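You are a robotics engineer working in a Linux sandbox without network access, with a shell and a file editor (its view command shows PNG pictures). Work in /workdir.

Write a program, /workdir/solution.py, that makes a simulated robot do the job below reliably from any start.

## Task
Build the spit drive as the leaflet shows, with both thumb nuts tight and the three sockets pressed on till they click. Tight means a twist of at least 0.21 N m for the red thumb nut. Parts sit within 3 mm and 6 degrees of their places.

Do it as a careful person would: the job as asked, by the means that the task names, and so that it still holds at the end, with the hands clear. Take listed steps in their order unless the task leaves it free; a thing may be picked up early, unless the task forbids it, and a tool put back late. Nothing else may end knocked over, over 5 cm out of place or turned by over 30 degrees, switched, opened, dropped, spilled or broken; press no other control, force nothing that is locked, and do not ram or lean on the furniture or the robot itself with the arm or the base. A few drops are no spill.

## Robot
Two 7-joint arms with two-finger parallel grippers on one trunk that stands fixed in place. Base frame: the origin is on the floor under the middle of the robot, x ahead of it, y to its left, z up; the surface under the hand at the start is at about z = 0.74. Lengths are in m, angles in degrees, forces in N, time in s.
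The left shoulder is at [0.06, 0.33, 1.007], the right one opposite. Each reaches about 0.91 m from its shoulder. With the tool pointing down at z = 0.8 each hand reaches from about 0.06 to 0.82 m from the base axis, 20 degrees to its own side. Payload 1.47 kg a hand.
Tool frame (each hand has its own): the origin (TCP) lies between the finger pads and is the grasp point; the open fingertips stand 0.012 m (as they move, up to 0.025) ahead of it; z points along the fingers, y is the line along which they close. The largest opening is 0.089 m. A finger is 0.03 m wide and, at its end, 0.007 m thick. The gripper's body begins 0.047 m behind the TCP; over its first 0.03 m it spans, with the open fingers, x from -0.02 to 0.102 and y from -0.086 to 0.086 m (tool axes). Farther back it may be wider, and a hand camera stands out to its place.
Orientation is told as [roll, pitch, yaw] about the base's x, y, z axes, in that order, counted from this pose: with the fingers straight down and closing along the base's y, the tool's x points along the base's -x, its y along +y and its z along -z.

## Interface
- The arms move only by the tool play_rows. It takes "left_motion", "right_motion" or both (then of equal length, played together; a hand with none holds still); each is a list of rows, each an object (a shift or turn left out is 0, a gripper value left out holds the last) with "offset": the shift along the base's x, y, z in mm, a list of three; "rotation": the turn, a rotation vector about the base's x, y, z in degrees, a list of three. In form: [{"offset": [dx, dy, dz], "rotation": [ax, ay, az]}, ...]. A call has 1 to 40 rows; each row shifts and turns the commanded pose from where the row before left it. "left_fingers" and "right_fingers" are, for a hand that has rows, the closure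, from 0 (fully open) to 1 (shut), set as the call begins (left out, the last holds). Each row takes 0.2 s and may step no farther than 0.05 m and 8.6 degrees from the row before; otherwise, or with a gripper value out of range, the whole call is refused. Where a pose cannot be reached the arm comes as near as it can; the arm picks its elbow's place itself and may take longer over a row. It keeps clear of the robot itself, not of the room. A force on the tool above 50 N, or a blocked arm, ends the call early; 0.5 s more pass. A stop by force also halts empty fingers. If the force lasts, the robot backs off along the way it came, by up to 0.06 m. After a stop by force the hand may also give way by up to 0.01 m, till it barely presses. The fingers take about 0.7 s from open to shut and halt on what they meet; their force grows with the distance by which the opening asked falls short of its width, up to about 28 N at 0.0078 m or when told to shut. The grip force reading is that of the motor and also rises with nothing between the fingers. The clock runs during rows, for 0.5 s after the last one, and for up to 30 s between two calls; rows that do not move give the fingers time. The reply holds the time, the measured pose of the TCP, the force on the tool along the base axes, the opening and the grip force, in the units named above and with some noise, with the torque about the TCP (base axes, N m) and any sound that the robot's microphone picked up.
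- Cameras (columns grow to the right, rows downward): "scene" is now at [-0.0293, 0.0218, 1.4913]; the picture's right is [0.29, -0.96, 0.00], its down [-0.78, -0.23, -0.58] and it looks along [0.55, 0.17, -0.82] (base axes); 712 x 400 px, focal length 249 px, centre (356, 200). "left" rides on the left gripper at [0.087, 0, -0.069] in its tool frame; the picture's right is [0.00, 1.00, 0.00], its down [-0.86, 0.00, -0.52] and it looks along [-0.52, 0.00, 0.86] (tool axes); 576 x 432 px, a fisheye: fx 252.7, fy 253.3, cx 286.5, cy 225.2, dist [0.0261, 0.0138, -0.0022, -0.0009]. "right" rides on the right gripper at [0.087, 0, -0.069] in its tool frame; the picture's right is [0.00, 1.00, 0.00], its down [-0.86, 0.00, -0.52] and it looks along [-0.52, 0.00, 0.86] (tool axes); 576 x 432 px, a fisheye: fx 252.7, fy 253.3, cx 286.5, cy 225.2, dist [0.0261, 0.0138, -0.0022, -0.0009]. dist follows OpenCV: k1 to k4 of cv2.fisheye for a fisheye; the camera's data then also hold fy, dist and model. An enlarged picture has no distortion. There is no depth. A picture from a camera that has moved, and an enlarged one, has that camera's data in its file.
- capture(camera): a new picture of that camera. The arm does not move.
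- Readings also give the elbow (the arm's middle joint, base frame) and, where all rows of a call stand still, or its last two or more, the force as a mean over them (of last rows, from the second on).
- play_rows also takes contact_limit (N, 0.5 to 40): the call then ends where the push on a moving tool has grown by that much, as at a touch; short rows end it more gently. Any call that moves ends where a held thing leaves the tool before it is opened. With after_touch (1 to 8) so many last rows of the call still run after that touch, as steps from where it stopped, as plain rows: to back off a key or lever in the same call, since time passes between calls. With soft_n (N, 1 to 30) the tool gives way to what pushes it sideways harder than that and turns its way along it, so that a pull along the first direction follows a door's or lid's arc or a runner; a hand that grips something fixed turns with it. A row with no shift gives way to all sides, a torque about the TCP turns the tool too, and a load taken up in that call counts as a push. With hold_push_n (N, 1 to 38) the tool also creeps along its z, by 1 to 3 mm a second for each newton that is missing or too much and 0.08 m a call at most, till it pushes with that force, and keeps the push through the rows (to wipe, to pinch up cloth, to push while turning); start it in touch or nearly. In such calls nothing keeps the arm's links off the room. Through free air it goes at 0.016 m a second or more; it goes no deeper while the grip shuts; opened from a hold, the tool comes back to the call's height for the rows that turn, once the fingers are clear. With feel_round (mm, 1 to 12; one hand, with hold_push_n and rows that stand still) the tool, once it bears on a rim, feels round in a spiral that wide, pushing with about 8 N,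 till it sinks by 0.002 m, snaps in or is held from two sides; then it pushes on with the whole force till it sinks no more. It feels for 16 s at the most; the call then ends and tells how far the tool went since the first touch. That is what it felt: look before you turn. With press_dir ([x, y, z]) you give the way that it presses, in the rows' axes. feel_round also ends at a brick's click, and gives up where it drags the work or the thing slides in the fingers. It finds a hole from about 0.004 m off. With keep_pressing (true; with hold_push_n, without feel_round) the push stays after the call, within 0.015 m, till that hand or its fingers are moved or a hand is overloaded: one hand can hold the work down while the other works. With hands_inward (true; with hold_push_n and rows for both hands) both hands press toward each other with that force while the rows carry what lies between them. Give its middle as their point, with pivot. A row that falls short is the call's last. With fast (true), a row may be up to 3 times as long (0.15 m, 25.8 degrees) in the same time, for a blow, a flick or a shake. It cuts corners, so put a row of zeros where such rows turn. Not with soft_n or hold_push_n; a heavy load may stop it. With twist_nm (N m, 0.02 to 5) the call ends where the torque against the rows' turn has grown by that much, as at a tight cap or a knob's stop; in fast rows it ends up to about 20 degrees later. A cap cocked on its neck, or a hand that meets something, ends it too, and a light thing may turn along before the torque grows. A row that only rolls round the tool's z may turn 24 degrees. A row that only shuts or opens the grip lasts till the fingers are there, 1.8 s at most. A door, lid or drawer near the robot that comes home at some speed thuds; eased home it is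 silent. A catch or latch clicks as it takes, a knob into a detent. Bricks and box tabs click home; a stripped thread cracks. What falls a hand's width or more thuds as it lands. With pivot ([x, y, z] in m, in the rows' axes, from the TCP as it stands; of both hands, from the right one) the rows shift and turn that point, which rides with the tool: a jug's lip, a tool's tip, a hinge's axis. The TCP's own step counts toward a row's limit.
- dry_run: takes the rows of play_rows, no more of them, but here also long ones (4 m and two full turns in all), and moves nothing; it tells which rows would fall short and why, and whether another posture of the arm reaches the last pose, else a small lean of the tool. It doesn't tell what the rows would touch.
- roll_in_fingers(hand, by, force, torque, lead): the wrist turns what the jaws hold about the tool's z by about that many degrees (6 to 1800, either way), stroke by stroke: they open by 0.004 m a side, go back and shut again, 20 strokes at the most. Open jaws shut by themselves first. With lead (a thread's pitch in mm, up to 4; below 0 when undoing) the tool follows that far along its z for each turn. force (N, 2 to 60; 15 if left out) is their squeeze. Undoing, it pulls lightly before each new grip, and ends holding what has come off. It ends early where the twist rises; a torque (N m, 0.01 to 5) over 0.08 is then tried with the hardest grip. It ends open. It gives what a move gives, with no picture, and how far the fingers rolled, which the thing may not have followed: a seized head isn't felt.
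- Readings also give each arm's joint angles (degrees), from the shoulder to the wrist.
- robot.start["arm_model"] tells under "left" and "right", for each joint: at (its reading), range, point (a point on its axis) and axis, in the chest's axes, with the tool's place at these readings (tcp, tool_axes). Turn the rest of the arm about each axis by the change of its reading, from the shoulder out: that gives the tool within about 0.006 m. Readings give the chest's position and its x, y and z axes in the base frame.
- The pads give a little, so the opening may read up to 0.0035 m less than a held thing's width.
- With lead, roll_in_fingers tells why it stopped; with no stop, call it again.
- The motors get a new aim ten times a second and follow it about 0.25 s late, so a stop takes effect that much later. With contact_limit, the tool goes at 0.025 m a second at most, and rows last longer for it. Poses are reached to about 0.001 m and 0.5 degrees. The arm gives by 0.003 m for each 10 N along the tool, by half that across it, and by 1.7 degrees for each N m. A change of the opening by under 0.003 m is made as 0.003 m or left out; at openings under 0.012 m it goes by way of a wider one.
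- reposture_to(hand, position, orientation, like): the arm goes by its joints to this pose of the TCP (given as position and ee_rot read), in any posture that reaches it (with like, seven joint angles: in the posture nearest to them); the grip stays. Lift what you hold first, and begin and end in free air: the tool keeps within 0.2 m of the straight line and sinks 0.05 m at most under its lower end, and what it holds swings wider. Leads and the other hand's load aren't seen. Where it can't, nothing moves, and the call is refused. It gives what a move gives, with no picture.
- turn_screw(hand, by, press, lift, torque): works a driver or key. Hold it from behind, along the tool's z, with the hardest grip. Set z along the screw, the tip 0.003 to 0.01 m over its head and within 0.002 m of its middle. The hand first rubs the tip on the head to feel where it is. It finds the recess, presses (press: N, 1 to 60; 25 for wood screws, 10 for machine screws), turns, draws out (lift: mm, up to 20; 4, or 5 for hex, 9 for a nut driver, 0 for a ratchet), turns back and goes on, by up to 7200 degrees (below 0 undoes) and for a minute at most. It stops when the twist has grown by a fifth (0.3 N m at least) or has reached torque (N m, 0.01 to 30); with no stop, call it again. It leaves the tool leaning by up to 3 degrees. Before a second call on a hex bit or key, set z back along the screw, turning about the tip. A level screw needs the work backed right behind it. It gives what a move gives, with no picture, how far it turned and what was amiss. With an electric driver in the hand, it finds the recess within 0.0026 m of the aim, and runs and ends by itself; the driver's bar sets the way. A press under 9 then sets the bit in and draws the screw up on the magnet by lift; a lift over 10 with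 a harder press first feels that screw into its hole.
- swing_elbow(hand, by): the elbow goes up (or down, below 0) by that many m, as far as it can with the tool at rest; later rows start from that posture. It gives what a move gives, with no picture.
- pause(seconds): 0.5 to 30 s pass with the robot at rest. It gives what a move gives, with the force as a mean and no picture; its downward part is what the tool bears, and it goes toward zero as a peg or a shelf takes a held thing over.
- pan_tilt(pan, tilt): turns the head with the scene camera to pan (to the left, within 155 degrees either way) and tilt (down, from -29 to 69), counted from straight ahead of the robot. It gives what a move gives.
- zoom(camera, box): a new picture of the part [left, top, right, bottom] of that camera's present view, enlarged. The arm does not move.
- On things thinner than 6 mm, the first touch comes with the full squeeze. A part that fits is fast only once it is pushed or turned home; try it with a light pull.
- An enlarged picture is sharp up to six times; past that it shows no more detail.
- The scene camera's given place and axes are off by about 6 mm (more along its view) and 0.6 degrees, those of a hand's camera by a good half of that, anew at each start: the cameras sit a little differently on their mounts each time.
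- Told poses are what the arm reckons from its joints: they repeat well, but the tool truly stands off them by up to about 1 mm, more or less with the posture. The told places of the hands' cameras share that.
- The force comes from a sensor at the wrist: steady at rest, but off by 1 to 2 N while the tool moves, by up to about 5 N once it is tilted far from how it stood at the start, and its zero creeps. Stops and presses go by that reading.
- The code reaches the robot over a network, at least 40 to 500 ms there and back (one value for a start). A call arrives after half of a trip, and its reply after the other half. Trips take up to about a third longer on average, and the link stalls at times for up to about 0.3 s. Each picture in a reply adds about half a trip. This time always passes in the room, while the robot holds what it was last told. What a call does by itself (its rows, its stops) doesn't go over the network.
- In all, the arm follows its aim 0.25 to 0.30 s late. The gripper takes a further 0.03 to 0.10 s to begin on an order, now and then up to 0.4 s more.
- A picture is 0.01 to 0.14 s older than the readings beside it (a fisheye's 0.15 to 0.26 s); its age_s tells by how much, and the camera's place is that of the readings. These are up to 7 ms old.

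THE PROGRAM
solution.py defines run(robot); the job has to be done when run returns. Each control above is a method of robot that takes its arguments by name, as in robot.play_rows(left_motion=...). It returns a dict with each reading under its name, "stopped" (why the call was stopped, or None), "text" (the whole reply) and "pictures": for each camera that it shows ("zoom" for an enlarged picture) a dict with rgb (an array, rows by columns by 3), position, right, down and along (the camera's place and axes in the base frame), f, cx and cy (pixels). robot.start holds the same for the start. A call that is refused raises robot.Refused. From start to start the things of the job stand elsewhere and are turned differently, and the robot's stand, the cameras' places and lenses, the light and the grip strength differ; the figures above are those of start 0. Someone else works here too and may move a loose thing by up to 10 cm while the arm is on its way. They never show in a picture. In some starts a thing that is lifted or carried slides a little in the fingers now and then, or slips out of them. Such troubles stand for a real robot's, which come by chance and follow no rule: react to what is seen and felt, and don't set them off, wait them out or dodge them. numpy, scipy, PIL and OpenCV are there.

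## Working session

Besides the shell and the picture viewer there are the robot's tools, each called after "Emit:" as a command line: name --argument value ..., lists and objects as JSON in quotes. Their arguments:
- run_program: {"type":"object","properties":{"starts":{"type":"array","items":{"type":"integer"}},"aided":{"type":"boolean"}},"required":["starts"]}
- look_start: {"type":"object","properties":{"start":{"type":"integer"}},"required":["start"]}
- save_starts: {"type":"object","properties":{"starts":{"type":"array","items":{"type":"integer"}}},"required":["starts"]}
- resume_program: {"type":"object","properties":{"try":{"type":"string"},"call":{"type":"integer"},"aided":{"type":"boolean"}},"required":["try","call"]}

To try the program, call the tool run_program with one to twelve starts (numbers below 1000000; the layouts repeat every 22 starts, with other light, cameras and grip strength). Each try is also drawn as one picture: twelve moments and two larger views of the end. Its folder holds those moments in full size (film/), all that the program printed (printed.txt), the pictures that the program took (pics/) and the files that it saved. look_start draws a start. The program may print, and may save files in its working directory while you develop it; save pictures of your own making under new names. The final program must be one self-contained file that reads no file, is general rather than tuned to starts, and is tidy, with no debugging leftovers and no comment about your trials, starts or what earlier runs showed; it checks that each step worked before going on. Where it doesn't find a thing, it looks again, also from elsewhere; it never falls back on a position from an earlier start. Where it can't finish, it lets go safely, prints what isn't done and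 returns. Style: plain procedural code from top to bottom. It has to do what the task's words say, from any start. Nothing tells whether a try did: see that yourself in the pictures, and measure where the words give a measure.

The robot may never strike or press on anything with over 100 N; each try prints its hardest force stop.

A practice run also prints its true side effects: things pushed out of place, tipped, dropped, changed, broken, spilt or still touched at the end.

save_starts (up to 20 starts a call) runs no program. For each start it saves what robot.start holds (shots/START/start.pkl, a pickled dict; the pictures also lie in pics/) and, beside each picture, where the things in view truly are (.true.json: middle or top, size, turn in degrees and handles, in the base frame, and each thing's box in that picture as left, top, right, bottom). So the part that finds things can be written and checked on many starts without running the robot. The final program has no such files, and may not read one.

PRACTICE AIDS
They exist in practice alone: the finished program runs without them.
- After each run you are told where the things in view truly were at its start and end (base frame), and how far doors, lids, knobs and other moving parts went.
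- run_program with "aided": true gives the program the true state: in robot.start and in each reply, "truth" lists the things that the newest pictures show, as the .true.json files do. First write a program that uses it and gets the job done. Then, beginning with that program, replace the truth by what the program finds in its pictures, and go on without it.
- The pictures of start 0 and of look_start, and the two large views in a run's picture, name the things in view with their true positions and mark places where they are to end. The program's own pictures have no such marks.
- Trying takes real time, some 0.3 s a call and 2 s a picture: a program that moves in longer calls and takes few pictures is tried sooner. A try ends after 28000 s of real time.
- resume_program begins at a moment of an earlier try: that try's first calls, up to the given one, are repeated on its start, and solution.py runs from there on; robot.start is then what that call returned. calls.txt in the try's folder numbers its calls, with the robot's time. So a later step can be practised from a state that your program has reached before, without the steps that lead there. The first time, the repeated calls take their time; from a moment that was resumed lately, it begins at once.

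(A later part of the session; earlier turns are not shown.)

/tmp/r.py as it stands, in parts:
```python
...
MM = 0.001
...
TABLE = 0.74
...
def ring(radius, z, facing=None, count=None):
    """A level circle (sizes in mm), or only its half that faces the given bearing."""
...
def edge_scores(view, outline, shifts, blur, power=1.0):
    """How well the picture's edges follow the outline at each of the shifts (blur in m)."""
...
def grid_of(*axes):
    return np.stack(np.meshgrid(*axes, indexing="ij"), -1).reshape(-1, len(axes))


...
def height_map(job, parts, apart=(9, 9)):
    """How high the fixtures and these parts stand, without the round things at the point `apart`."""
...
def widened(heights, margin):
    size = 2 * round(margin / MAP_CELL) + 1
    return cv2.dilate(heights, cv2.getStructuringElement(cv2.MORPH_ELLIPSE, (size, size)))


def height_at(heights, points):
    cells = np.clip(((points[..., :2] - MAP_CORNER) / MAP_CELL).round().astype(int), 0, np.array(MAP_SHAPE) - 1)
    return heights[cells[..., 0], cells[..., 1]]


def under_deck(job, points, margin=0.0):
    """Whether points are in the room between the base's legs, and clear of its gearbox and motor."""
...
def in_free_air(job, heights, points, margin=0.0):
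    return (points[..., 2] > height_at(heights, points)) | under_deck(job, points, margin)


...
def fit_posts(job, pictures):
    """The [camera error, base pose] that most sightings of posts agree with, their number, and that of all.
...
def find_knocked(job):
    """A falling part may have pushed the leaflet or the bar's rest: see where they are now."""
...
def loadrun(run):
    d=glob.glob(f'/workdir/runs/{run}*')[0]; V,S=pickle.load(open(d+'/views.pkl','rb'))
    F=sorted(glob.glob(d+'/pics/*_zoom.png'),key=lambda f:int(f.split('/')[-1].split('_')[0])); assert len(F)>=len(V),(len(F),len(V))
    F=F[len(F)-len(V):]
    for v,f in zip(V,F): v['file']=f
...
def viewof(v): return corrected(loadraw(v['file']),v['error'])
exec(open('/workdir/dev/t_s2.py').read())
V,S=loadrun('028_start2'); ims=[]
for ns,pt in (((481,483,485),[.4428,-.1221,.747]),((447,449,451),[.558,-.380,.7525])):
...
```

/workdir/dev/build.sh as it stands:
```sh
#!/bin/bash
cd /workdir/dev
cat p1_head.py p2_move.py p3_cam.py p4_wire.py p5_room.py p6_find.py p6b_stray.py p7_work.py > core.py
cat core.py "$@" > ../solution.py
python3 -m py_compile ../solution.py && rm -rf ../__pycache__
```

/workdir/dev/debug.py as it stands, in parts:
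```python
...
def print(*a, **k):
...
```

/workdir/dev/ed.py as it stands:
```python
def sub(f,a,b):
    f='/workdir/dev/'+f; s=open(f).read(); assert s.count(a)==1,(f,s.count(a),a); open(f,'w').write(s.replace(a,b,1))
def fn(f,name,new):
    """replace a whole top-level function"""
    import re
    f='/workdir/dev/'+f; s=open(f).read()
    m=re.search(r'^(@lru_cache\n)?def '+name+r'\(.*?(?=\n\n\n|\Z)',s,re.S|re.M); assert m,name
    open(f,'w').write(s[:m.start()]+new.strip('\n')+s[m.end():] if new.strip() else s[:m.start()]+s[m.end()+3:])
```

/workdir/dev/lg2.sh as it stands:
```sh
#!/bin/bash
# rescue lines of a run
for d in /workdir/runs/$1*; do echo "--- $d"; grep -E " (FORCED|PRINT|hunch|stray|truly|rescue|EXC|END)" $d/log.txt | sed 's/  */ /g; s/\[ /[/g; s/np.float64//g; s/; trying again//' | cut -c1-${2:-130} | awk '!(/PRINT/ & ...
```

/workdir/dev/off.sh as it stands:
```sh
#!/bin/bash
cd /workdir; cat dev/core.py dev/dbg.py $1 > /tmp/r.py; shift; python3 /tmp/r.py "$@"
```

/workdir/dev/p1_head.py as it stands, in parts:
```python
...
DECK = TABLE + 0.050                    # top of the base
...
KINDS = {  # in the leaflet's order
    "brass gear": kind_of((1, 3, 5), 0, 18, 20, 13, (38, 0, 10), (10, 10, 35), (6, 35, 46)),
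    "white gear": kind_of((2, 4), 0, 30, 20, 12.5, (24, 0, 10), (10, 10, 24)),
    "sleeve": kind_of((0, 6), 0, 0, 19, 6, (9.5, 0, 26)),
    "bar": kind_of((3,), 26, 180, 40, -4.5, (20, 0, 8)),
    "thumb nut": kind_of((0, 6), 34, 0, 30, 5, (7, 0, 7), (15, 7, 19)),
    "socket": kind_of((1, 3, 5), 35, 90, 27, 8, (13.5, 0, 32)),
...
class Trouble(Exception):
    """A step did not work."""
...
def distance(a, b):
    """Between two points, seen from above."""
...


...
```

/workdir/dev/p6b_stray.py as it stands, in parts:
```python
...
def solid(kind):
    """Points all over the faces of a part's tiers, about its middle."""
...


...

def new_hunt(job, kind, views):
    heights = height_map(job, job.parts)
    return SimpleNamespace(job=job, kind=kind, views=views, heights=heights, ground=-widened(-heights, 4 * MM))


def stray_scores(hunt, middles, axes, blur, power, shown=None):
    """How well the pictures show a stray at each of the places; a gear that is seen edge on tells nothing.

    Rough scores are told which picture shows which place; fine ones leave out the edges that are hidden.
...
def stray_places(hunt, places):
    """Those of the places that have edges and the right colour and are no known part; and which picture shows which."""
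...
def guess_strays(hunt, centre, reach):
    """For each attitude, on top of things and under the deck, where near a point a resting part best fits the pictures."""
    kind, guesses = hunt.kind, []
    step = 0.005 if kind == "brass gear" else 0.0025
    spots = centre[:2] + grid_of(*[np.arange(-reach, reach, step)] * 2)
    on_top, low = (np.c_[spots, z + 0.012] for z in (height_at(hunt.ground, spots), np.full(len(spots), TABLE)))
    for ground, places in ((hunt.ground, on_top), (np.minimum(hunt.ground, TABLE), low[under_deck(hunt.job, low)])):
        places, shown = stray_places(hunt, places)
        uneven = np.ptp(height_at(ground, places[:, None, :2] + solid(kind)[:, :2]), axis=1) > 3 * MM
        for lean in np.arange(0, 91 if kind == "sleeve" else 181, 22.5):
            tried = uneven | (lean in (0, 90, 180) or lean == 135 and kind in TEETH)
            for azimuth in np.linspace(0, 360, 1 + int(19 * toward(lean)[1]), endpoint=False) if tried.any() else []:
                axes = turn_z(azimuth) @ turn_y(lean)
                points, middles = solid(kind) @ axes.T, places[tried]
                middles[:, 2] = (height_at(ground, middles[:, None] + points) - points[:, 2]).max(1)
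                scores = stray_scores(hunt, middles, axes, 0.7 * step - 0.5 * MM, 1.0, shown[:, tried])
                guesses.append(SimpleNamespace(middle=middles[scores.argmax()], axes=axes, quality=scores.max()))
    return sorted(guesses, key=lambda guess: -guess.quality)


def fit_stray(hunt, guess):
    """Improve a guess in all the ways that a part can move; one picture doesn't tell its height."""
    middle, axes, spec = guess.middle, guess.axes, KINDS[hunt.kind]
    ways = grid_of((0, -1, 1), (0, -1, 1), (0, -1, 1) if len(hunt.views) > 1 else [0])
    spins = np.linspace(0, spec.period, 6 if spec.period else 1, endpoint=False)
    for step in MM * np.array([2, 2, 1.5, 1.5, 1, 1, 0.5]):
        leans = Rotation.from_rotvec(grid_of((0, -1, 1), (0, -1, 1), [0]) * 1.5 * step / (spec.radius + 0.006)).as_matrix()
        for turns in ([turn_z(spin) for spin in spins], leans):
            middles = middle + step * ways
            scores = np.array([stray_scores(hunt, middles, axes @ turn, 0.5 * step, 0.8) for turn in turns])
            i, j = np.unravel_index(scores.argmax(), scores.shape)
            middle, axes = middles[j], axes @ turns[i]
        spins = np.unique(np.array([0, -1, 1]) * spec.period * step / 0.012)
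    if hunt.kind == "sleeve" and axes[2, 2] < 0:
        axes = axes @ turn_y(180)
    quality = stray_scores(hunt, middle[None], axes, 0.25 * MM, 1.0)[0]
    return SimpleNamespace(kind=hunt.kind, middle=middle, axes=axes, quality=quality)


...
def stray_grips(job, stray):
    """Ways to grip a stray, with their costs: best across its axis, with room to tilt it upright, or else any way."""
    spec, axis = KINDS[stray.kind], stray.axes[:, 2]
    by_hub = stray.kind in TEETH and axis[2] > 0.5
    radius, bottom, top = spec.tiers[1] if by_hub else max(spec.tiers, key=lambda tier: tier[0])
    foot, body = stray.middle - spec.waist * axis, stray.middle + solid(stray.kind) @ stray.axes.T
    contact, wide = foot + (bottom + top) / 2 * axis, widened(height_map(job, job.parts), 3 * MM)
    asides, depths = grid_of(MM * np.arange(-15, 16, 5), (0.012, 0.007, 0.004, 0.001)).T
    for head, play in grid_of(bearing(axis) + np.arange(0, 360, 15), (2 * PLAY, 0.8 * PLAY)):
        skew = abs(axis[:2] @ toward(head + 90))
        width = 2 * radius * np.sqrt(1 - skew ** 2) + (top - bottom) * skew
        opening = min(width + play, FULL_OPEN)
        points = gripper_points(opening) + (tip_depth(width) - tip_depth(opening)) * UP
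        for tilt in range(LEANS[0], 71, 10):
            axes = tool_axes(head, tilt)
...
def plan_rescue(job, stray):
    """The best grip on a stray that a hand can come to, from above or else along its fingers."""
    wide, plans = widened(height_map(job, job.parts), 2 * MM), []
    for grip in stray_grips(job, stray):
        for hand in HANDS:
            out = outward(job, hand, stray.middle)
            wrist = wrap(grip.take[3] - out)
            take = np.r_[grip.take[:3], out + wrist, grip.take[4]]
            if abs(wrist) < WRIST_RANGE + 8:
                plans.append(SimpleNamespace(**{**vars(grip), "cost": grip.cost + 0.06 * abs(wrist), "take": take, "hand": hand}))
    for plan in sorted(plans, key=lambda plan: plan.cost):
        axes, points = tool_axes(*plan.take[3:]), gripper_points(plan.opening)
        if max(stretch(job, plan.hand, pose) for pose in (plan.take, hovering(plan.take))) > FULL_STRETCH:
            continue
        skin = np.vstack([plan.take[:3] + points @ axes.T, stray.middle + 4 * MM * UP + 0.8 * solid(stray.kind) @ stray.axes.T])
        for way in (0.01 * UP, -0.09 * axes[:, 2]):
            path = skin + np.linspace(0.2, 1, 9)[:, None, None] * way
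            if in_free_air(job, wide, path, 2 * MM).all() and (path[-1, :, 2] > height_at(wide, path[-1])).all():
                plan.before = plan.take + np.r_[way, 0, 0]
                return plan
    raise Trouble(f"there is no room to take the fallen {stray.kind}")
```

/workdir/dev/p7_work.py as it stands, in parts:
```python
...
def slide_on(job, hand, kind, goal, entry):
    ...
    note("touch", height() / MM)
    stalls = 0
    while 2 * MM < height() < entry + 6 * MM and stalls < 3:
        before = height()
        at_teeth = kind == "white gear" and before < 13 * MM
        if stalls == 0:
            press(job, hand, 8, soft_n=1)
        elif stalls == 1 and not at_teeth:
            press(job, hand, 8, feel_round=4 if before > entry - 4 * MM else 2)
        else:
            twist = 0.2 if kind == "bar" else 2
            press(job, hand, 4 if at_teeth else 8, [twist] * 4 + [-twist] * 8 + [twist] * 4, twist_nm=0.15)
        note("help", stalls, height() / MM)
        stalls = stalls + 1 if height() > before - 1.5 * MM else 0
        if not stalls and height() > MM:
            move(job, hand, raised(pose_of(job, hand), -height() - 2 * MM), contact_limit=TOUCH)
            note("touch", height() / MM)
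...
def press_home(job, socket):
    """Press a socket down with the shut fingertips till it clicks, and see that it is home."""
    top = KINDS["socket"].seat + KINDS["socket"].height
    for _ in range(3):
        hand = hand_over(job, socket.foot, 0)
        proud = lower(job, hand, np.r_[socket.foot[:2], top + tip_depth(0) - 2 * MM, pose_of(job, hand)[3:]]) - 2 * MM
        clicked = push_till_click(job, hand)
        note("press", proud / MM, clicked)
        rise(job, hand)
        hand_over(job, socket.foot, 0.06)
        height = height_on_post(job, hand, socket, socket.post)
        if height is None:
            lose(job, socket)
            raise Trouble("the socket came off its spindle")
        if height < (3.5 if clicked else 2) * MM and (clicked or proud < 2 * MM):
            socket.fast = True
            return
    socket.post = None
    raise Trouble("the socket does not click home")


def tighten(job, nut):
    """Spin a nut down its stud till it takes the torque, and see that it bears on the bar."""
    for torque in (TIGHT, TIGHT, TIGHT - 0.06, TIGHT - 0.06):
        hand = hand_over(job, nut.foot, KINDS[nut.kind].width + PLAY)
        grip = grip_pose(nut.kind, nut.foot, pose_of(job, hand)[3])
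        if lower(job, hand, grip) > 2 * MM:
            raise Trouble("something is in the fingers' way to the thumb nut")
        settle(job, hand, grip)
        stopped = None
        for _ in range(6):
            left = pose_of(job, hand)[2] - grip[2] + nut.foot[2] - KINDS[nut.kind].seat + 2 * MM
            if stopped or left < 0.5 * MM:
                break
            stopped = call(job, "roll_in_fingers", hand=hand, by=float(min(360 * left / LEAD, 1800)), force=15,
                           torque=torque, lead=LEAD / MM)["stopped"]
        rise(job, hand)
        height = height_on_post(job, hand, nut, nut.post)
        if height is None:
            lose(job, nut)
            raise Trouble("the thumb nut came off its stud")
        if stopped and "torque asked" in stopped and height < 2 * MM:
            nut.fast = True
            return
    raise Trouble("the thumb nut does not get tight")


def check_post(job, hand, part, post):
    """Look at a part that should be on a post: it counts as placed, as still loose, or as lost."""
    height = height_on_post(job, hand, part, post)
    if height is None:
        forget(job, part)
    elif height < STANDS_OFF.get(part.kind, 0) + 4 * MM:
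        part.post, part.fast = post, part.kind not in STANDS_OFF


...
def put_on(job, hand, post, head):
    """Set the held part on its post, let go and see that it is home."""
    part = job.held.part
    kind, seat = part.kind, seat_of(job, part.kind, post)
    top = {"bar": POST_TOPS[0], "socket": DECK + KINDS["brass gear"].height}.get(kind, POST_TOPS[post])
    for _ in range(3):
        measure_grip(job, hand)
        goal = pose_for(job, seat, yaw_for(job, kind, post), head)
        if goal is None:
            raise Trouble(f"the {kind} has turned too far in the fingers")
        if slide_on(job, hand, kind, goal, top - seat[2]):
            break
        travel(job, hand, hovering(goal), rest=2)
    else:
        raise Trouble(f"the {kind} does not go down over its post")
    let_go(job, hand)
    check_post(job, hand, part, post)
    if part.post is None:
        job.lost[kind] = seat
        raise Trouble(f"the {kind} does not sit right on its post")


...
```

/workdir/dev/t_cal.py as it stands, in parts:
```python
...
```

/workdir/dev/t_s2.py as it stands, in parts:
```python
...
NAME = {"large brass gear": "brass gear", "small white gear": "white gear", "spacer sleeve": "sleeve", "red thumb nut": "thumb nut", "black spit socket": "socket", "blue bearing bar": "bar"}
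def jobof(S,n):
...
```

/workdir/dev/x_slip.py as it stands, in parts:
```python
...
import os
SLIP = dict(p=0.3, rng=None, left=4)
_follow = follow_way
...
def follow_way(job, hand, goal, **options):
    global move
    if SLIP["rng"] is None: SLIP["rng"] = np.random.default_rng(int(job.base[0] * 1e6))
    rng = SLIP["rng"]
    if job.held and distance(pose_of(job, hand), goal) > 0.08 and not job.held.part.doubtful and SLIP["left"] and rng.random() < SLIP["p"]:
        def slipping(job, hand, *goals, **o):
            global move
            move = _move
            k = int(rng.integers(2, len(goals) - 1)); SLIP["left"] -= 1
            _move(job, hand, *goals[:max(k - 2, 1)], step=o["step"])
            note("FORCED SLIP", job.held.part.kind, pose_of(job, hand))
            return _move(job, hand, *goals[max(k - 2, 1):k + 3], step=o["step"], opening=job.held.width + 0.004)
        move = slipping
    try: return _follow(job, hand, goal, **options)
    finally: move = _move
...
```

View /tmp/g.png

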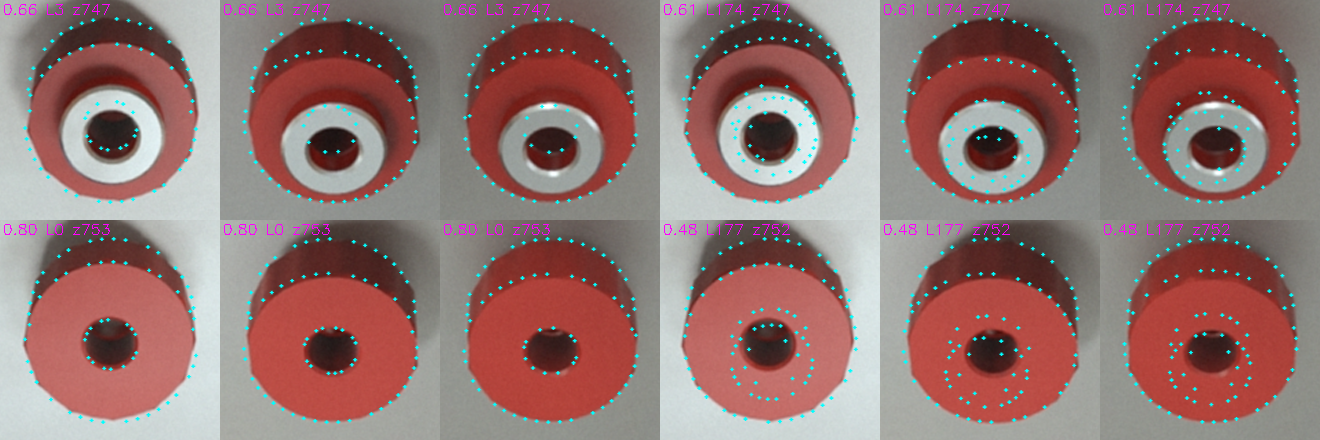

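```bash
cd /workdir; cat > /tmp/t.py <<'EOF'
exec(open('/workdir/dev/t_s2.py').read())
V,S=loadrun('028_start2')
for ns,pt in (((481,483,485),[.4428,-.1215,TABLE]),((447,449,451),[.558,-.380,TABLE])):
    views=[viewof(V[n]) for n in ns]
    sh=np.array(pt)+grid_of(np.arange(-1.5,1.6,.25),np.arange(-1.5,1.6,.25),[0])*MM
    R=np.arange(3.5,16,.25); Z=np.arange(-1,23,.5)
    sc=np.array([[sum(edge_scores(v,ring(r,z),sh,0.25*MM) for v in views).max()/3 for z in Z] for r in R])
    m=cv2.dilate(sc,np.ones((5,7)))
    print([(R[i].item(),Z[j].item(),round(sc[i,j].item(),2)) for i,j in zip(*np.nonzero((sc==m)&(sc>0.4)))])
EOF
dev/off.sh /tmp/t.py;  sed 's/  */ /g' runs/028_start7/log.txt | grep -v ' parts' | awk -F'[# ]' '$2>=414 && $2<=422' | grep ' \. ' | cut -c1-170; sed 's/  */ /g' runs/028_start7/log.txt | awk -F'[# ]' '$2>450' | grep -v ' \. \| parts' | cut -c1-140 | head -24
```

```text
[(4.5, 19.0, 0.96), (4.75, 14.0, 0.6), (6.75, 19.0, 0.65), (7.25, 14.5, 0.66), (8.75, 19.0, 0.97), (11.0, 9.5, 0.52), (11.75, 6.5, 0.46), (12.0, 14.0, 0.62), (14.5, 13.5, 0.92), (15.25, 3.0, 0.66)]
[(4.5, 18.5, 0.97), (13.5, 3.0, 0.52), (14.25, 5.5, 0.54), (14.25, 19.0, 0.95), (15.25, 8.5, 0.55)]
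#415 1062s . play r 3 {} [624.7 174.5 883.6 24.2 18.1] F [0.5, -0.1, -0.5] w 0.03 J [ 41 52 4 58 -12 53 24] 
#416 1063s . play r 1 {'contact_limit': 5} [624.4 174.1 875.3 24.2 18.1] F [0.4, -0.2, -0.4] w 0.03 J [ 41 53 4 59 -12 52 25] 
#417 1065s . play r 1 {'contact_limit': 5} [625.1 174. 869.2 24.2 17.7] F [2.6, 0.7, -0.2] w 0.03 J [ 41 53 4 59 -12 52 24] ['stopped in row 1 (right hand): the force on 
#418 1067s . play r 5 {'hold_push_n': 8, 'soft_n': 1} [625.2 174.3 868.7 24.2 17.8] F [0.8, -0.9, 7.1] w 0.03 J [ 41 54 4 58 -12 52 24] 
#419 1079s . play r 5 {'hold_push_n': 8, 'feel_round': 4} [625.5 175.3 865. 24.5 17.3] F [0.3, -1.7, 1.2] w 0.03 J [ 41 55 4 57 -12 53 24] ['stopped in row 5 (right hand)
#420 1080s . play r 1 {'right_fingers': 0.58} [625.9 175.4 864.6 24.6 17.3] F [0.4, -0.5, -0.3] w 0.04 J [ 41 55 4 56 -12 53 24] 
#421 1082s . play r 4 {} [625.9 175.6 910.3 24.6 17.3] F [0.3, -0.3, -0.2] w 0.04 J [ 41 53 5 53 -11 58 23] 
#454 1131s push [ -5.175 2.95 -19.5 ] [ 0.4 0.3 18.1] True
#455 1132s press 4.10 True
#458 1135s seat socket [ 0.6 -0.1 1.2] 0.72 0.96 [ 0.562 -0.094 1.188] 0.96
#458 1135s == move_part socket 50
#462 1147s measure socket [ 1.125 -0.6 0. ] 0.94
#462 1147s plan socket 3 left [ 0.48 -0.216 0.773 -7.257 0. ] [ 0.625 0.061 0.863 24.058 0. ] 7.46 
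#469 1162s grip socket [0.562 0.619 1.125] 0.00 0.00 0.77 [0.769 0.804 0.804]
#475 1170s touch 2.30
#476 1172s help 0 0.90
#479 1175s seat socket [1.5 0.4 9.1] 0.20 0.92 [1.406 0.375 8.969] 0.92
#479 1175s PRINT the socket does not sit right on its post; trying again
#482 1182s == move_part socket -50
#484 1187s measure socket [ 1.125 -0.975 0. ] 0.84
#484 1187s plan socket 3 left [ 0.626 0.06 0.867 -71.519 0. ] [ 0.625 0.061 0.863 -71.942 0. ] 0.46 
#492 1197s grip socket [-0.788 1.406 -2.419] -0.36 0.00 0.64 [0.641 0.693 0.701]
#496 1203s touch 2.88
#497 1204s help 0 2.48
#498 1213s help 1 0.78
#501 1215s seat socket [0. 0.7 5.8] 1.99 0.91 [0. 0.656 5.875] 0.91
#512 1228s push [ -5.225 2.125 -19.5 ] [ 1.5 -0.9 16.9] True
#513 1230s press 3.30 True
#516 1232s seat socket [0.1 0.2 1.3] 2.31 0.95 [0.094 0.188 1.281] 0.95
#516 1232s == move_part socket -50
#520 1242s measure socket [-0.3 -0.375 0. ] 0.92
```

```bash
cd /workdir; python3 - <<'EOF'
import glob,re
for f in sorted(glob.glob('runs/0[12]*/log.txt')):
    if f<'runs/019': continue
    L=[l for l in open(f) if ' . ' not in l and ' parts' not in l]
    out=[];cur=None;nuts=[]
    for l in L:
        w=l.replace('[',' ').replace(']',' ').split()
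        if len(w)<3: continue
        if w[2]=='grip': cur=[] if w[3]=='socket' else None
        elif w[2] in('touch','help') and cur is not None: cur.append(w[-1][:-1])
        elif w[2]=='seat' and w[3]=='socket' and cur is not None:
            out.append('/'.join(cur)+f'=>{float(w[6]):.1f}({(float(w[4])**2+float(w[5])**2)**.5:.1f})'); cur=None
        elif w[2]=='seat' and w[3]=='thumb': nuts.append(w[7])
    if out or nuts: print(f[5:16],' '.join(out[:6]),'| nuts',' '.join(nuts[:5]))
EOF
```

```text
019_start12 8.0/8.0/1.6/1.6=>1.6(1.8) 2.5/0.8=>6.7(1.1) 2.4/1.4=>6.0(1.0) 5.2/3.2/1.2=>6.4(0.7) 2.7/2.0/0.0=>4.8(1.0) 2.8/2.4/0.5=>4.8(0.9) | nuts 7.6 0.3 6.9 0.8
020_start12 5.9/5.9/0.9=>3.6(1.3) 3.1/1.4/0.4=>5.6(0.4) | nuts 
022_start10 -24.5=>6.8(1.5) -33.1=>4.8(0.7) 3.4/2.5/-0.3=>4.0(1.2) 4.5/2.3/0.5=>7.0(0.8) 4.9/2.0/0.6=>6.4(1.8) | nuts 7.1 -0.4 7.1 0.1
022_start8/ -35.0=>8.8(0.4) 2.3/2.0=>8.8(2.0) 5.3/3.4/1.8=>6.7(0.1) | nuts -4.1 -3.6 8. -0.5 6.9
024_start16 3.4/2.2/-0.4=>5.8(0.9) 2.8/2.5/0.0=>7.3(1.1) 4.1/1.9/0.3=>6.4(0.3) | nuts 7.6 0.3 7.6 1.2
024_start8/ 2.8/2.4/-0.4=>6.4(1.9) 2.6/2.1/-0.9=>3.2(1.6) | nuts 7.8 0. 8. 0.6
024_start9/  | nuts -3.8 -4.4 7.3 0.1 -4.2
028_start2/  | nuts 1.3 -2.8 -2.7 -3.1 -3.3
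028_start7/ 2.5/2.0/-1.7=>2.4(1.7) 2.4/1.1=>7.2(0.7) 2.3/0.9=>9.1(1.6) 2.8/2.4/0.7=>5.8(0.7) 2.9/1.6=>8.5(0.5) | nuts 7.6 0.5 -0.2 7.8 1.8
```

```bash
cd /workdir/dev; python3 - <<'EOF'
from ed import *
sub('p1_head.py','(7, 0, 7), (15, 7, 19)','(9, 0, 5.5), (15, 5.5, 19)')
fn('p6b_stray.py','new_hunt','''def new_hunt(job, kind, views):
    """A search in some pictures; the part rests on top of what is known, or at the base also under its deck."""
    heights = height_map(job, job.parts)
    ground = -widened(-heights, 4 * MM)
    at_base = widened(heights, KINDS[kind].radius) > DECK - MM
    return SimpleNamespace(job=job, kind=kind, views=views, heights=heights,
                           grounds=[(ground, ground > 0), (np.where(ground < DECK - MM, ground, TABLE), at_base)])
''')
sub('p6b_stray.py','''    on_top, low = (np.c_[spots, z + 0.012] for z in (height_at(hunt.ground, spots), np.full(len(spots), TABLE)))
    for ground, places in ((hunt.ground, on_top), (np.minimum(hunt.ground, TABLE), low[under_deck(hunt.job, low)])):
        places, shown = stray_places(hunt, places)
''','''    for ground, where in hunt.grounds:
        places = np.c_[spots, height_at(ground, spots) + 0.012]
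        places, shown = stray_places(hunt, places[height_at(where, spots) & in_free_air(hunt.job, hunt.heights, places)])
''')
sub('p6b_stray.py','SimpleNamespace(middle=middles[scores.argmax()], axes=axes, quality=scores.max())','SimpleNamespace(middle=middles[scores.argmax()], axes=axes, ground=ground, quality=scores.max())')
sub('p6b_stray.py','''    quality = stray_scores(hunt, middle[None], axes, 0.25 * MM, 1.0)[0]
''','''    body = middle + solid(hunt.kind) @ axes.T
    sunk = np.clip((height_at(guess.ground, body) - body[:, 2]).max() - 3 * MM, 0, 4 * MM)
    quality = stray_scores(hunt, middle[None], axes, 0.25 * MM, 1.0)[0] - 0.025 * sunk / MM
''')
sub('p6b_stray.py','''    """For each attitude, on top of things and under the deck, where near a point a resting part best fits the pictures."""''','''    """For each attitude and ground, where near a point a resting part best fits the pictures."""''')
sub('p6b_stray.py','widened(height_map(job, job.parts), 3 * MM)','widened(height_map(job, job.parts, stray.middle), 3 * MM)')
sub('p6b_stray.py','widened(height_map(job, job.parts), 2 * MM), []','widened(height_map(job, job.parts, stray.middle), 2 * MM), []')
sub('p7_work.py','feel_round=4 if before > entry - 4 * MM else 2','feel_round=4 if before > entry - 2.5 * MM else 2')
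sub('p7_work.py','STANDS_OFF.get(part.kind, 0) + 4 * MM','STANDS_OFF.get(part.kind, 0) + 5 * MM')
sub('p7_work.py','''"torque asked" in stopped and height < 2 * MM:
            nut.fast = True
            return
''','''"torque asked" in stopped and height < 3 * MM:
            nut.fast = True
            return
    if not stopped:
        nut.post, nut.doubtful = None, True
''')
sub('p7_work.py','''    socket.post = None
    raise''','''    socket.post, socket.doubtful = None, job.upset
    raise''')
sub('p7_work.py','''    else:
        raise Trouble(f"the {kind} does not go down over its post")''','''    else:
        part.doubtful = job.upset and kind != "bar"
        raise Trouble(f"the {kind} does not go down over its post")''')
EOF
./build.sh debug.py x_slip.py; cd ..; sed 's/  */ /g' runs/028_start2/log.txt | awk -F'[# ]' '$2>=505 && $2<=535' | grep 'roll' | cut -c1-250 | head -4
cat > dev/t_ex.py <<'EOF'
# re-run all the examinations of some runs offline and compare with the truth
exec(open('/workdir/dev/t_s2.py').read())
import re
for run in sys.argv[1:]:
    V,S=loadrun(run); d=glob.glob(f'/workdir/runs/{run}*')[0]
    for l in open(d+'/log.txt'):
        m=re.match(r'#(\d+) \S+ stray (\D+) (\d) \[(.*?)\]',l)
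        if not m: continue
        n,kind,k=int(m[1]),m[2],int(m[3]); pt=np.array(m[4].split(),float)*MM
        ns=[x for x in V if x<=n][-k:]; job=jobof(S,ns[0]); job.held=None
        T=[t for t in V[ns[-1]]['truth'] or [] if NAME.get(t['name'])==kind and distance(t['centre'],pt)<0.05]
        later=[c for c in S if c>=n]
        if later: job=jobof(S,min(later))
        job.parts=[p for p in job.parts if p.kind!=kind or distance(p.foot,pt)>0.05 and (p.post is not None or any(distance(p.foot,t['centre'])<0.01 for t in V[ns[-1]]['truth'] or []))]
        hunt=new_hunt(job,kind,[viewof(V[x]) for x in ns])
        st=sorted([fit_stray(hunt,g) for g in guess_strays(hunt,pt,0.03)[:10]],key=lambda s:-s.quality)
        tilt=lambda s: round(np.degrees(np.arccos(np.clip(s.axes[2,2],-1,1))))
        other=[s for s in st if s.axes[:,2]@st[0].axes[:,2]<0.5][:1]
        print(run,n,kind,*[f'q{s.quality:.2f} tilt {tilt(s)}' for s in st[:1]+other],'| true',[t['tilt'] for t in T],[round(np.linalg.norm(st[0].middle+(KINDS[kind].height/2-KINDS[kind].waist)*st[0].axes[:,2]-t['centre'])/MM,1) for t in T if st])
EOF
dev/off.sh dev/t_ex.py 028_start2 028_start7
```

```text
#511 1165s . roll l 0 {'hand': 'left', 'by': 1065.6, 'force': 15, 'torque': 0.35, 'lead': 1.25} [ 575.2 137.8 852.5 -187. 0.2] F [0.0, 0.1, 0.0] w 0.04 J [ -19 30 45 106 -26 55 -149] 
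#512 1191s . roll l 0 {'hand': 'left', 'by': 201.6, 'force': 15, 'torque': 0.35, 'lead': 1.25} [575.7 137.8 852.1 -27.7 0.4] F [0.0, 0.1, 0.3] w 0.04 J [ 6 23 15 107 -7 50 -3] 
028_start2 123 brass gear q0.50 tilt 131 q0.14 tilt 133 | true [132] [np.float64(1.2)]
028_start2 144 brass gear q0.72 tilt 133 q0.11 tilt 89 | true [132] [np.float64(0.8)]
028_start2 164 brass gear q0.71 tilt 1 q0.25 tilt 124 | true [0] [np.float64(0.8)]
028_start2 203 brass gear q0.71 tilt 17 q0.27 tilt 124 | true [17] [np.float64(0.8)]
028_start2 224 brass gear q0.67 tilt 1 q0.29 tilt 126 | true [0] [np.float64(0.5)]
028_start2 296 white gear q0.71 tilt 1 q0.26 tilt 111 | true [0] [np.float64(1.1)]
028_start2 410 thumb nut q0.59 tilt 90 q0.32 tilt 82 | true [90] [np.float64(1.3)]
028_start2 430 thumb nut q0.67 tilt 92 q0.50 tilt 88 | true [90] [np.float64(1.6)]
028_start2 451 thumb nut q0.78 tilt 2 q0.43 tilt 178 | true [0] [np.float64(1.0)]
028_start2 485 thumb nut q0.80 tilt 178 q0.59 tilt 3 | true [180] [np.float64(1.2)]
028_start7 95 brass gear q0.69 tilt 0 q0.31 tilt 123 | true [0] [np.float64(1.1)]
028_start7 174 white gear q0.65 tilt 135 q0.26 tilt 137 | true [135] [np.float64(1.8)]
028_start7 195 white gear q0.78 tilt 2 q0.32 tilt 115 | true [0] [np.float64(0.9)]
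028_start7 253 white gear q0.74 tilt 2 q0.29 tilt 114 | true [0] [np.float64(1.5)]
```

```bash
cd /workdir/dev; python3 - <<'EOF'
from ed import *
sub('x_slip.py','SLIP = dict(p=0.3, rng=None, left=4)','SLIP = dict(p=0.7, rng=None, left={"sleeve": 2, "thumb nut": 1, "socket": 2})')
sub('x_slip.py','and SLIP["left"] and','and SLIP["left"].get(job.held.part.kind) and')
sub('x_slip.py','SLIP["left"] -= 1','SLIP["left"][job.held.part.kind] -= 1')
EOF
./build.sh debug.py x_slip.py
```

```text
(no output)
```

Emit:
run_program --starts '[11,13,15,17]' --aided true

```text
start 11: the program ran to its end; ended at 527 s after 264 calls; force stops 0; side effects: none; picture: runs/029_start11/film.png
truly, at the start (base frame, m): large brass gear middle [0.582, 0.209, 0.763], turned 130.0 degrees; large brass gear middle [0.517, 0.596, 0.763], turned -85.0 degrees; large brass gear middle [0.331, 0.529, 0.763], turned -139.0 degrees; small white gear middle [0.552, -0.077, 0.752], turned 118.0 degrees; spacer sleeve middle [0.567, 0.45, 0.753], turned -161.0 degrees; small white gear middle [0.384, -0.217, 0.752], turned -30.0 degrees; spacer sleeve middle [0.318, 0.353, 0.753], turned 147.0 degrees; blue bearing bar middle [0.289, 0.099, 0.758], turned -89.0 degrees; red thumb nut middle [0.586, 0.081, 0.749], turned 10.0 degrees; red thumb nut middle [0.402, -0.355, 0.749], turned 39.0 degrees; black spit socket middle [0.379, -0.132, 0.756], turned -14.0 degrees; black spit socket middle [0.636, -0.142, 0.756], turned 132.0 degrees; black spit socket middle [0.403, -0.037, 0.756], turned -123.0 degrees; bar rest middle [0.289, 0.099, 0.747], turned -89.0 degrees; leaflet middle [0.78, 0.156, 0.873], turned -96.0 degrees
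truly, at the end (base frame, m): large brass gear middle [0.475, 0.047, 0.813], turned 124.0 degrees; large brass gear middle [0.475, 0.273, 0.813], turned -109.0 degrees; large brass gear middle [0.475, 0.16, 0.813], turned 179.0 degrees; small white gear middle [0.475, 0.216, 0.802], turned 138.0 degrees; spacer sleeve middle [0.47, 0.436, 0.749], turned -139.0 degrees; small white gear middle [0.475, 0.103, 0.802], turned -13.0 degrees; spacer sleeve middle [0.318, 0.353, 0.753], turned 147.0 degrees; blue bearing bar middle [0.289, 0.099, 0.758], turned -89.0 degrees; red thumb nut middle [0.586, 0.081, 0.749], turned 10.0 degrees; red thumb nut middle [0.402, -0.355, 0.749], turned 39.0 degrees; black spit socket middle [0.379, -0.132, 0.756], turned -14.0 degrees; black spit socket middle [0.636, -0.142, 0.756], turned 132.0 degrees; black spit socket middle [0.403, -0.037, 0.756], turned -123.0 degrees; bar rest middle [0.289, 0.099, 0.747], turned -89.0 degrees; leaflet middle [0.78, 0.156, 0.873], turned -96.0 degrees
the sleeve slipped out of the fingers; trying again
Standing a fallen sleeve up.
the sleeve slipped out of the fingers; trying again
the sleeve slipped out of the fingers; trying again
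Standing a fallen sleeve up.
solution.py:1143: RuntimeWarning: invalid value encountered in sqrt
  width = 2 * radius * np.sqrt(1 - skew ** 2) + (top - bottom) * skew
 in finger], 5)[:, :3]
              ~~~~~^^^^^^^^^^^^^^^^^^^^^^^^^^^^^^^^^^^^^^^^^^^^^^^^^^^
  File "solution.py", line 303, in lines
    count = max(1, round(np.linalg.norm(b - a) / spacing))
                   ~~~~~^^^^^^^^^^^^^^^^^^^^^^^^^^^^^^^^^
ValueError: cannot convert float NaN to integer

start 13: the program ran to its end; ended at 1873 s after 777 calls; force stops 1, the hardest at 50 N; side effects: none; picture: runs/029_start13/film.png
truly, at the start (base frame, m): large brass gear middle [0.578, 0.093, 0.763], turned -76.0 degrees; large brass gear middle [0.5, 0.307, 0.763], turned -53.0 degrees; large brass gear middle [0.374, 0.167, 0.763], turned -177.0 degrees; small white gear middle [0.569, -0.173, 0.752], turned 109.0 degrees; spacer sleeve middle [0.285, 0.17, 0.753], turned 94.0 degrees; small white gear middle [0.416, -0.386, 0.752], turned -161.0 degrees; spacer sleeve middle [0.354, 0.296, 0.753], turned 30.0 degrees; blue bearing bar middle [0.332, -0.093, 0.758], turned -95.0 degrees; red thumb nut middle [0.622, -0.369, 0.749], turned -149.0 degrees; red thumb nut middle [0.522, -0.258, 0.749], turned -34.0 degrees; black spit socket middle [0.243, -0.058, 0.756], turned 66.0 degrees; black spit socket middle [0.623, -0.289, 0.756], turned -82.0 degrees; black spit socket middle [0.507, -0.377, 0.756], turned -112.0 degrees; bar rest middle [0.332, -0.093, 0.747], turned -95.0 degrees
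truly, at the end (base frame, m): large brass gear middle [0.475, -0.153, 0.813], turned -93.0 degrees; large brass gear middle [0.475, 0.073, 0.813], turned -91.0 degrees; large brass gear middle [0.475, -0.04, 0.813], turned 177.0 degrees; small white gear middle [0.475, 0.016, 0.802], turned 138.0 degrees; spacer sleeve middle [0.475, -0.218, 0.803], turned 157.0 degrees; small white gear middle [0.475, -0.097, 0.802], turned -160.0 degrees; spacer sleeve middle [0.475, 0.138, 0.803], turned 88.0 degrees; blue bearing bar middle [0.476, -0.04, 0.82], turned -90.0 degrees; red thumb nut middle [0.475, -0.218, 0.833], turned -125.0 degrees; red thumb nut middle [0.475, 0.138, 0.833], turned -155.0 degrees; black spit socket middle [0.475, 0.073, 0.841], turned 90.0 degrees; black spit socket middle [0.475, -0.041, 0.841], turned -180.0 degrees; black spit socket middle [0.475, -0.154, 0.841], turned -90.0 degrees
the fingers did not get the brass gear; trying again
the brass gear is not where it was; trying again
the brass gear slipped out of the fingers; trying again
the sleeve slipped out of the fingers; trying again
the sleeve slipped out of the fingers; trying again
the thumb nut slipped out of the fingers; trying again
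Standing a fallen thumb nut up.
Standing a fallen thumb nut up.
the socket slipped out of the fingers; trying again
the socket slipped out of the fingers; trying again
Standing a fallen socket up.
the socket slipped out of the fingers; trying again
Standing a fallen socket up.
Standing a fallen socket up.
Standing a fallen socket up.
The spit drive is built.

start 15: the program ran to its end; ended at 1620 s after 641 calls; force stops 1, the hardest at 50 N; side effects: none; picture: runs/029_start15/film.png
truly, at the start (base frame, m): large brass gear middle [0.685, 0.341, 0.763], turned -144.0 degrees; large brass gear middle [0.703, 0.516, 0.763], turned 26.0 degrees; large brass gear middle [0.555, 0.363, 0.763], turned 93.0 degrees; small white gear middle [0.358, -0.221, 0.752], turned 110.0 degrees; spacer sleeve middle [0.556, 0.445, 0.753], turned -171.0 degrees; small white gear middle [0.558, -0.241, 0.752], turned -100.0 degrees; spacer sleeve middle [0.436, 0.432, 0.753], turned 126.0 degrees; blue bearing bar middle [0.456, 0.125, 0.758], turned -91.0 degrees; red thumb nut middle [0.37, -0.058, 0.749], turned 115.0 degrees; red thumb nut middle [0.664, -0.171, 0.749], turned 27.0 degrees; black spit socket middle [0.721, -0.372, 0.756], turned -151.0 degrees; black spit socket middle [0.48, -0.394, 0.756], turned 15.0 degrees; black spit socket middle [0.378, -0.369, 0.756], turned -87.0 degrees; bar rest middle [0.456, 0.125, 0.747], turned -91.0 degrees
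truly, at the end (base frame, m): large brass gear middle [0.575, -0.054, 0.813], turned 179.0 degrees; large brass gear middle [0.575, 0.173, 0.813], turned 1.0 degrees; large brass gear middle [0.575, 0.06, 0.813], turned 71.0 degrees; small white gear middle [0.575, 0.116, 0.802], turned 135.0 degrees; spacer sleeve middle [0.575, -0.118, 0.803], turned 103.0 degrees; small white gear middle [0.575, 0.003, 0.802], turned -74.0 degrees; spacer sleeve middle [0.575, 0.238, 0.803], turned 113.0 degrees; blue bearing bar middle [0.576, 0.06, 0.82], turned -90.0 degrees; red thumb nut middle [0.575, 0.238, 0.833], turned 163.0 degrees; red thumb nut middle [0.575, -0.118, 0.833], turned 66.0 degrees; black spit socket middle [0.575, 0.06, 0.841], turned -91.0 degrees; black spit socket middle [0.575, -0.054, 0.841], turned 0.0 degrees; black spit socket middle [0.575, 0.173, 0.841], turned -90.0 degrees
the sleeve slipped out of the fingers; trying again
the sleeve slipped out of the fingers; trying again
Standing a fallen sleeve up.
the thumb nut slipped out of the fingers; trying again
Standing a fallen thumb nut up.
the socket slipped out of the fingers; trying again
Standing a fallen socket up.
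the socket slipped out of the fingers; trying again
Standing a fallen socket up.
The spit drive is built.

start 17: the program ran to its end; ended at 1678 s after 670 calls; force stops 1, the hardest at 50 N; side effects: none; picture: runs/029_start17/film.png
truly, at the start (base frame, m): large brass gear middle [0.722, 0.433, 0.763], turned -119.0 degrees; large brass gear middle [0.591, 0.555, 0.763], turned 32.0 degrees; large brass gear middle [0.776, 0.041, 0.763], turned -96.0 degrees; small white gear middle [0.652, -0.236, 0.752], turned -158.0 degrees; spacer sleeve middle [0.589, 0.347, 0.753], turned 67.0 degrees; small white gear middle [0.784, -0.104, 0.752], turned -143.0 degrees; spacer sleeve middle [0.728, 0.519, 0.753], turned -145.0 degrees; blue bearing bar middle [0.491, 0.132, 0.758], turned -89.0 degrees; red thumb nut middle [0.531, -0.17, 0.749], turned 28.0 degrees; red thumb nut middle [0.734, -0.258, 0.749], turned 82.0 degrees; black spit socket middle [0.597, 0.04, 0.756], turned 87.0 degrees; black spit socket middle [0.454, -0.121, 0.756], turned 103.0 degrees; black spit socket middle [0.632, -0.346, 0.756], turned -50.0 degrees; bar rest middle [0.491, 0.132, 0.747], turned -89.0 degrees
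truly, at the end (base frame, m): large brass gear middle [0.675, 0.11, 0.813], turned -144.0 degrees; large brass gear middle [0.675, 0.223, 0.813], turned 19.0 degrees; large brass gear middle [0.675, -0.003, 0.813], turned -104.0 degrees; small white gear middle [0.675, 0.053, 0.802], turned -139.0 degrees; spacer sleeve middle [0.675, -0.069, 0.803], turned 2.0 degrees; small white gear middle [0.675, 0.166, 0.802], turned -134.0 degrees; spacer sleeve middle [0.675, 0.288, 0.803], turned -69.0 degrees; blue bearing bar middle [0.674, 0.111, 0.82], turned -90.0 degrees; red thumb nut middle [0.675, 0.288, 0.833], turned 63.0 degrees; red thumb nut middle [0.675, -0.068, 0.833], turned 104.0 degrees; black spit socket middle [0.675, 0.223, 0.841], turned 90.0 degrees; black spit socket middle [0.675, 0.11, 0.841], turned -89.0 degrees; black spit socket middle [0.674, -0.004, 0.842], turned 90.0 degrees
the thumb nut slipped out of the fingers; trying again
the socket slipped out of the fingers; trying again
Standing a fallen socket up.
the socket slipped out of the fingers; trying again
the socket does not click home; trying again
The spit drive is built.
```

```bash
cd /workdir; python3 - <<'EOF'
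s=open('dev/lg2.sh').read().replace('|hunch','')
open('dev/lg2.sh','w').write(s)
EOF
dev/lg2.sh 029_start11 110 22; dev/lg2.sh 029_start13 110 50 | grep -v "Standing"; grep -h "above 50\|rose above\|50 N" runs/029*/log.txt | sed 's/  */ /g' | cut -c1-260
```

```text
--- /workdir/runs/029_start11
#144 245s FORCED SLIP sleeve [0.542 0.419 0.809 29.945 -7.9 ]
#146 248s PRINT the sleeve slipped out of the fingers
#173 312s stray sleeve 3 [519.8 410.3 749.5] [-0.999 -0.048 0. ] 0.64
#173 312s truly [([0.52, 0.412, 0.749], 90)]
#173 312s PRINT Standing a fallen sleeve up.
#173 312s rescue left [0.512 0.412 0.772 167.771 -20. ] [0. 0. 0.01] 70.00 0.05 0.26 28.32
#191 362s stray sleeve 3 [560.719 451.174 752. ] [0. -0.048 0.999] 0.72
#191 362s truly [([0.561, 0.452, 0.753], 0)]
#201 383s FORCED SLIP sleeve [0.56 0.451 0.808 65.772 -8. ]
#203 386s PRINT the sleeve slipped out of the fingers
#226 442s stray sleeve 3 [560.6 450.8 752. ] [0.001 -0.049 0.999] 0.68
#226 442s truly [([0.561, 0.452, 0.753], 0)]
#237 462s PRINT the sleeve slipped out of the fingers
#264 527s stray sleeve 3 [469.2 435.4 749.5] [0.663 -0.748 0. ] 0.65
#264 527s truly [([0.47, 0.436, 0.749], 90)]
#264 527s PRINT Standing a fallen sleeve up.
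#264 527s EXC Traceback (most recent call last):
 point = rescue(job, stray)
 File "solution.py", line 1514, in rescue
 plan = plan_rescue(job, stray)
 for grip in stray_grips(job, stray):
 File "solution.py", line 1145, in stray_grips
--- /workdir/runs/029_start13
#55 90s PRINT the fingers did not get the brass gear
#60 99s PRINT the brass gear is not where it was
#109 182s PRINT the brass gear slipped out of the fingers
#136 246s stray brass gear 3 [579.4 89.3 745. ] [0. 0. 1.] 0.73
#136 246s truly [([0.58, 0.09, 0.763], 0)]
#198 362s FORCED SLIP sleeve [0.353 0.295 0.808 66.213 3.8 ]
#200 366s PRINT the sleeve slipped out of the fingers
#223 422s stray sleeve 3 [354.3 295. 752.5] [0. 0. 1.] 0.74
#223 422s truly [([0.354, 0.296, 0.753], 0)]
#252 478s stray sleeve 3 0.00
#252 478s truly []
#261 502s FORCED SLIP sleeve [0.405 -0.218 0.86 90.193 -4.1 ]
#263 505s PRINT the sleeve slipped out of the fingers
#292 573s stray sleeve 3 [405.4 -218.8 752. ] [0. 0. 1.] 0.73
#292 573s truly [([0.405, -0.218, 0.753], 0)]
#344 674s FORCED SLIP thumb nut [0.58 0.011 0.807 66.614 8.2 ]
#346 678s PRINT the thumb nut slipped out of the fingers
#370 736s stray thumb nut 3 [602.6 16.9 755. ] [0.997 -0.071 -0.036] 0.67
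#370 736s truly [([0.6, 0.018, 0.755], 90)]
#370 736s rescue left [0.603 0.017 0.779 -4.093 0. ] [0. 0. 0.01] 50.00 0.05 0.00 29.10
#391 790s stray thumb nut 3 [499.942 298.331 754.25 ] [-0.047 -0.627 0.778] 0.58
#391 790s truly [([0.5, 0.3, 0.753], 42)]
#391 790s rescue right [0.499 0.292 0.771 85.749 20. ] [0. 0. 0.01] -38.94 0.05 0.00 -26.31
#412 844s stray thumb nut 3 [320.338 180.84 752.25 ] [0. -0.036 0.999] 0.77
#412 844s truly [([0.32, 0.182, 0.749], 0)]
#482 1248s FORCED SLIP socket [0.275 -0.042 0.809 57.901 -0.1 ]
#484 1252s PRINT the socket slipped out of the fingers
#510 1323s stray socket 3 [278. -37.1 756. ] [0. 0. 1.] 0.78
#510 1323s truly [([0.278, -0.036, 0.756], 0)]
#521 1347s FORCED SLIP socket [0.277 -0.037 0.808 -5.299 -0.2 ]
#523 1350s PRINT the socket slipped out of the fingers
#549 1419s stray socket 3 [273.2 -84.3 754. ] [-0.171 -0.985 0.002] 0.77
#549 1419s truly [([0.273, -0.083, 0.753], 90)]
#549 1419s rescue left [0.271 -0.095 0.772 -99.854 -30. ] [0. 0. 0.01] 80.00 0.05 0.00 -3.92
#572 1476s stray socket 3 [499.842 300.941 756.5 ] [0. 0. 1.] 0.76
#572 1476s truly [([0.5, 0.301, 0.756], 0)]
#618 1548s PRINT the socket slipped out of the fingers
#636 1588s stray socket 3 [564. -50.5 754. ] [-0.503 -0.864 -0.003] 0.74
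#636 1588s truly [([0.564, -0.049, 0.753], 90)]
#636 1588s rescue left [0.566 -0.048 0.772 -120.222 10. ] [0. 0. 0.01] 40.00 0.04 0.00 42.14
#659 1647s stray socket 3 [501.908 283.098 754. ] [-0.076 -0.997 0.009] 0.71
#659 1647s truly [([0.502, 0.284, 0.753], 90)]
#659 1647s rescue left [0.502 0.283 0.767 -94.346 0. ] [0. 0. 0.01] 50.00 0.05 0.00 8.28
#678 1692s stray socket 3 [496.309 271.311 753.5 ] [0.044 -0.999 0.002] 0.77
#678 1692s truly [([0.496, 0.272, 0.753], 90)]
#603 1521s . play l 1 {} [474.4 72.9 881.5 -31.9 0.7] F [-0.6, 0.4, -1.0] w 0.00 J [ 5 10 28 121 -6 50 4] ['heard: snap', 'stopped in row 1 (left hand): the force on the tool passed its limit at 50 N (the readings are from after the ']
#636 1612s . play r 1 {} [574.7 -52. 881.6 28.2 1.2] F [-1.2, 1.9, 1.4] w 0.00 J [ -3 31 39 97 -23 59 15] ['heard: snap', 'stopped in row 1 (right hand): the force on the tool passed its limit at 50 N (the readings are from after the']
#560 1499s . play r 1 {} [672.8 -5.3 882.8 28. 6.1] F [-0.8, -1.3, 1.8] w 0.00 J [ 16 47 19 66 -16 63 7] ['stopped in row 1 (right hand): the force on the tool passed its limit at 50 N (the readings are from after the']
```

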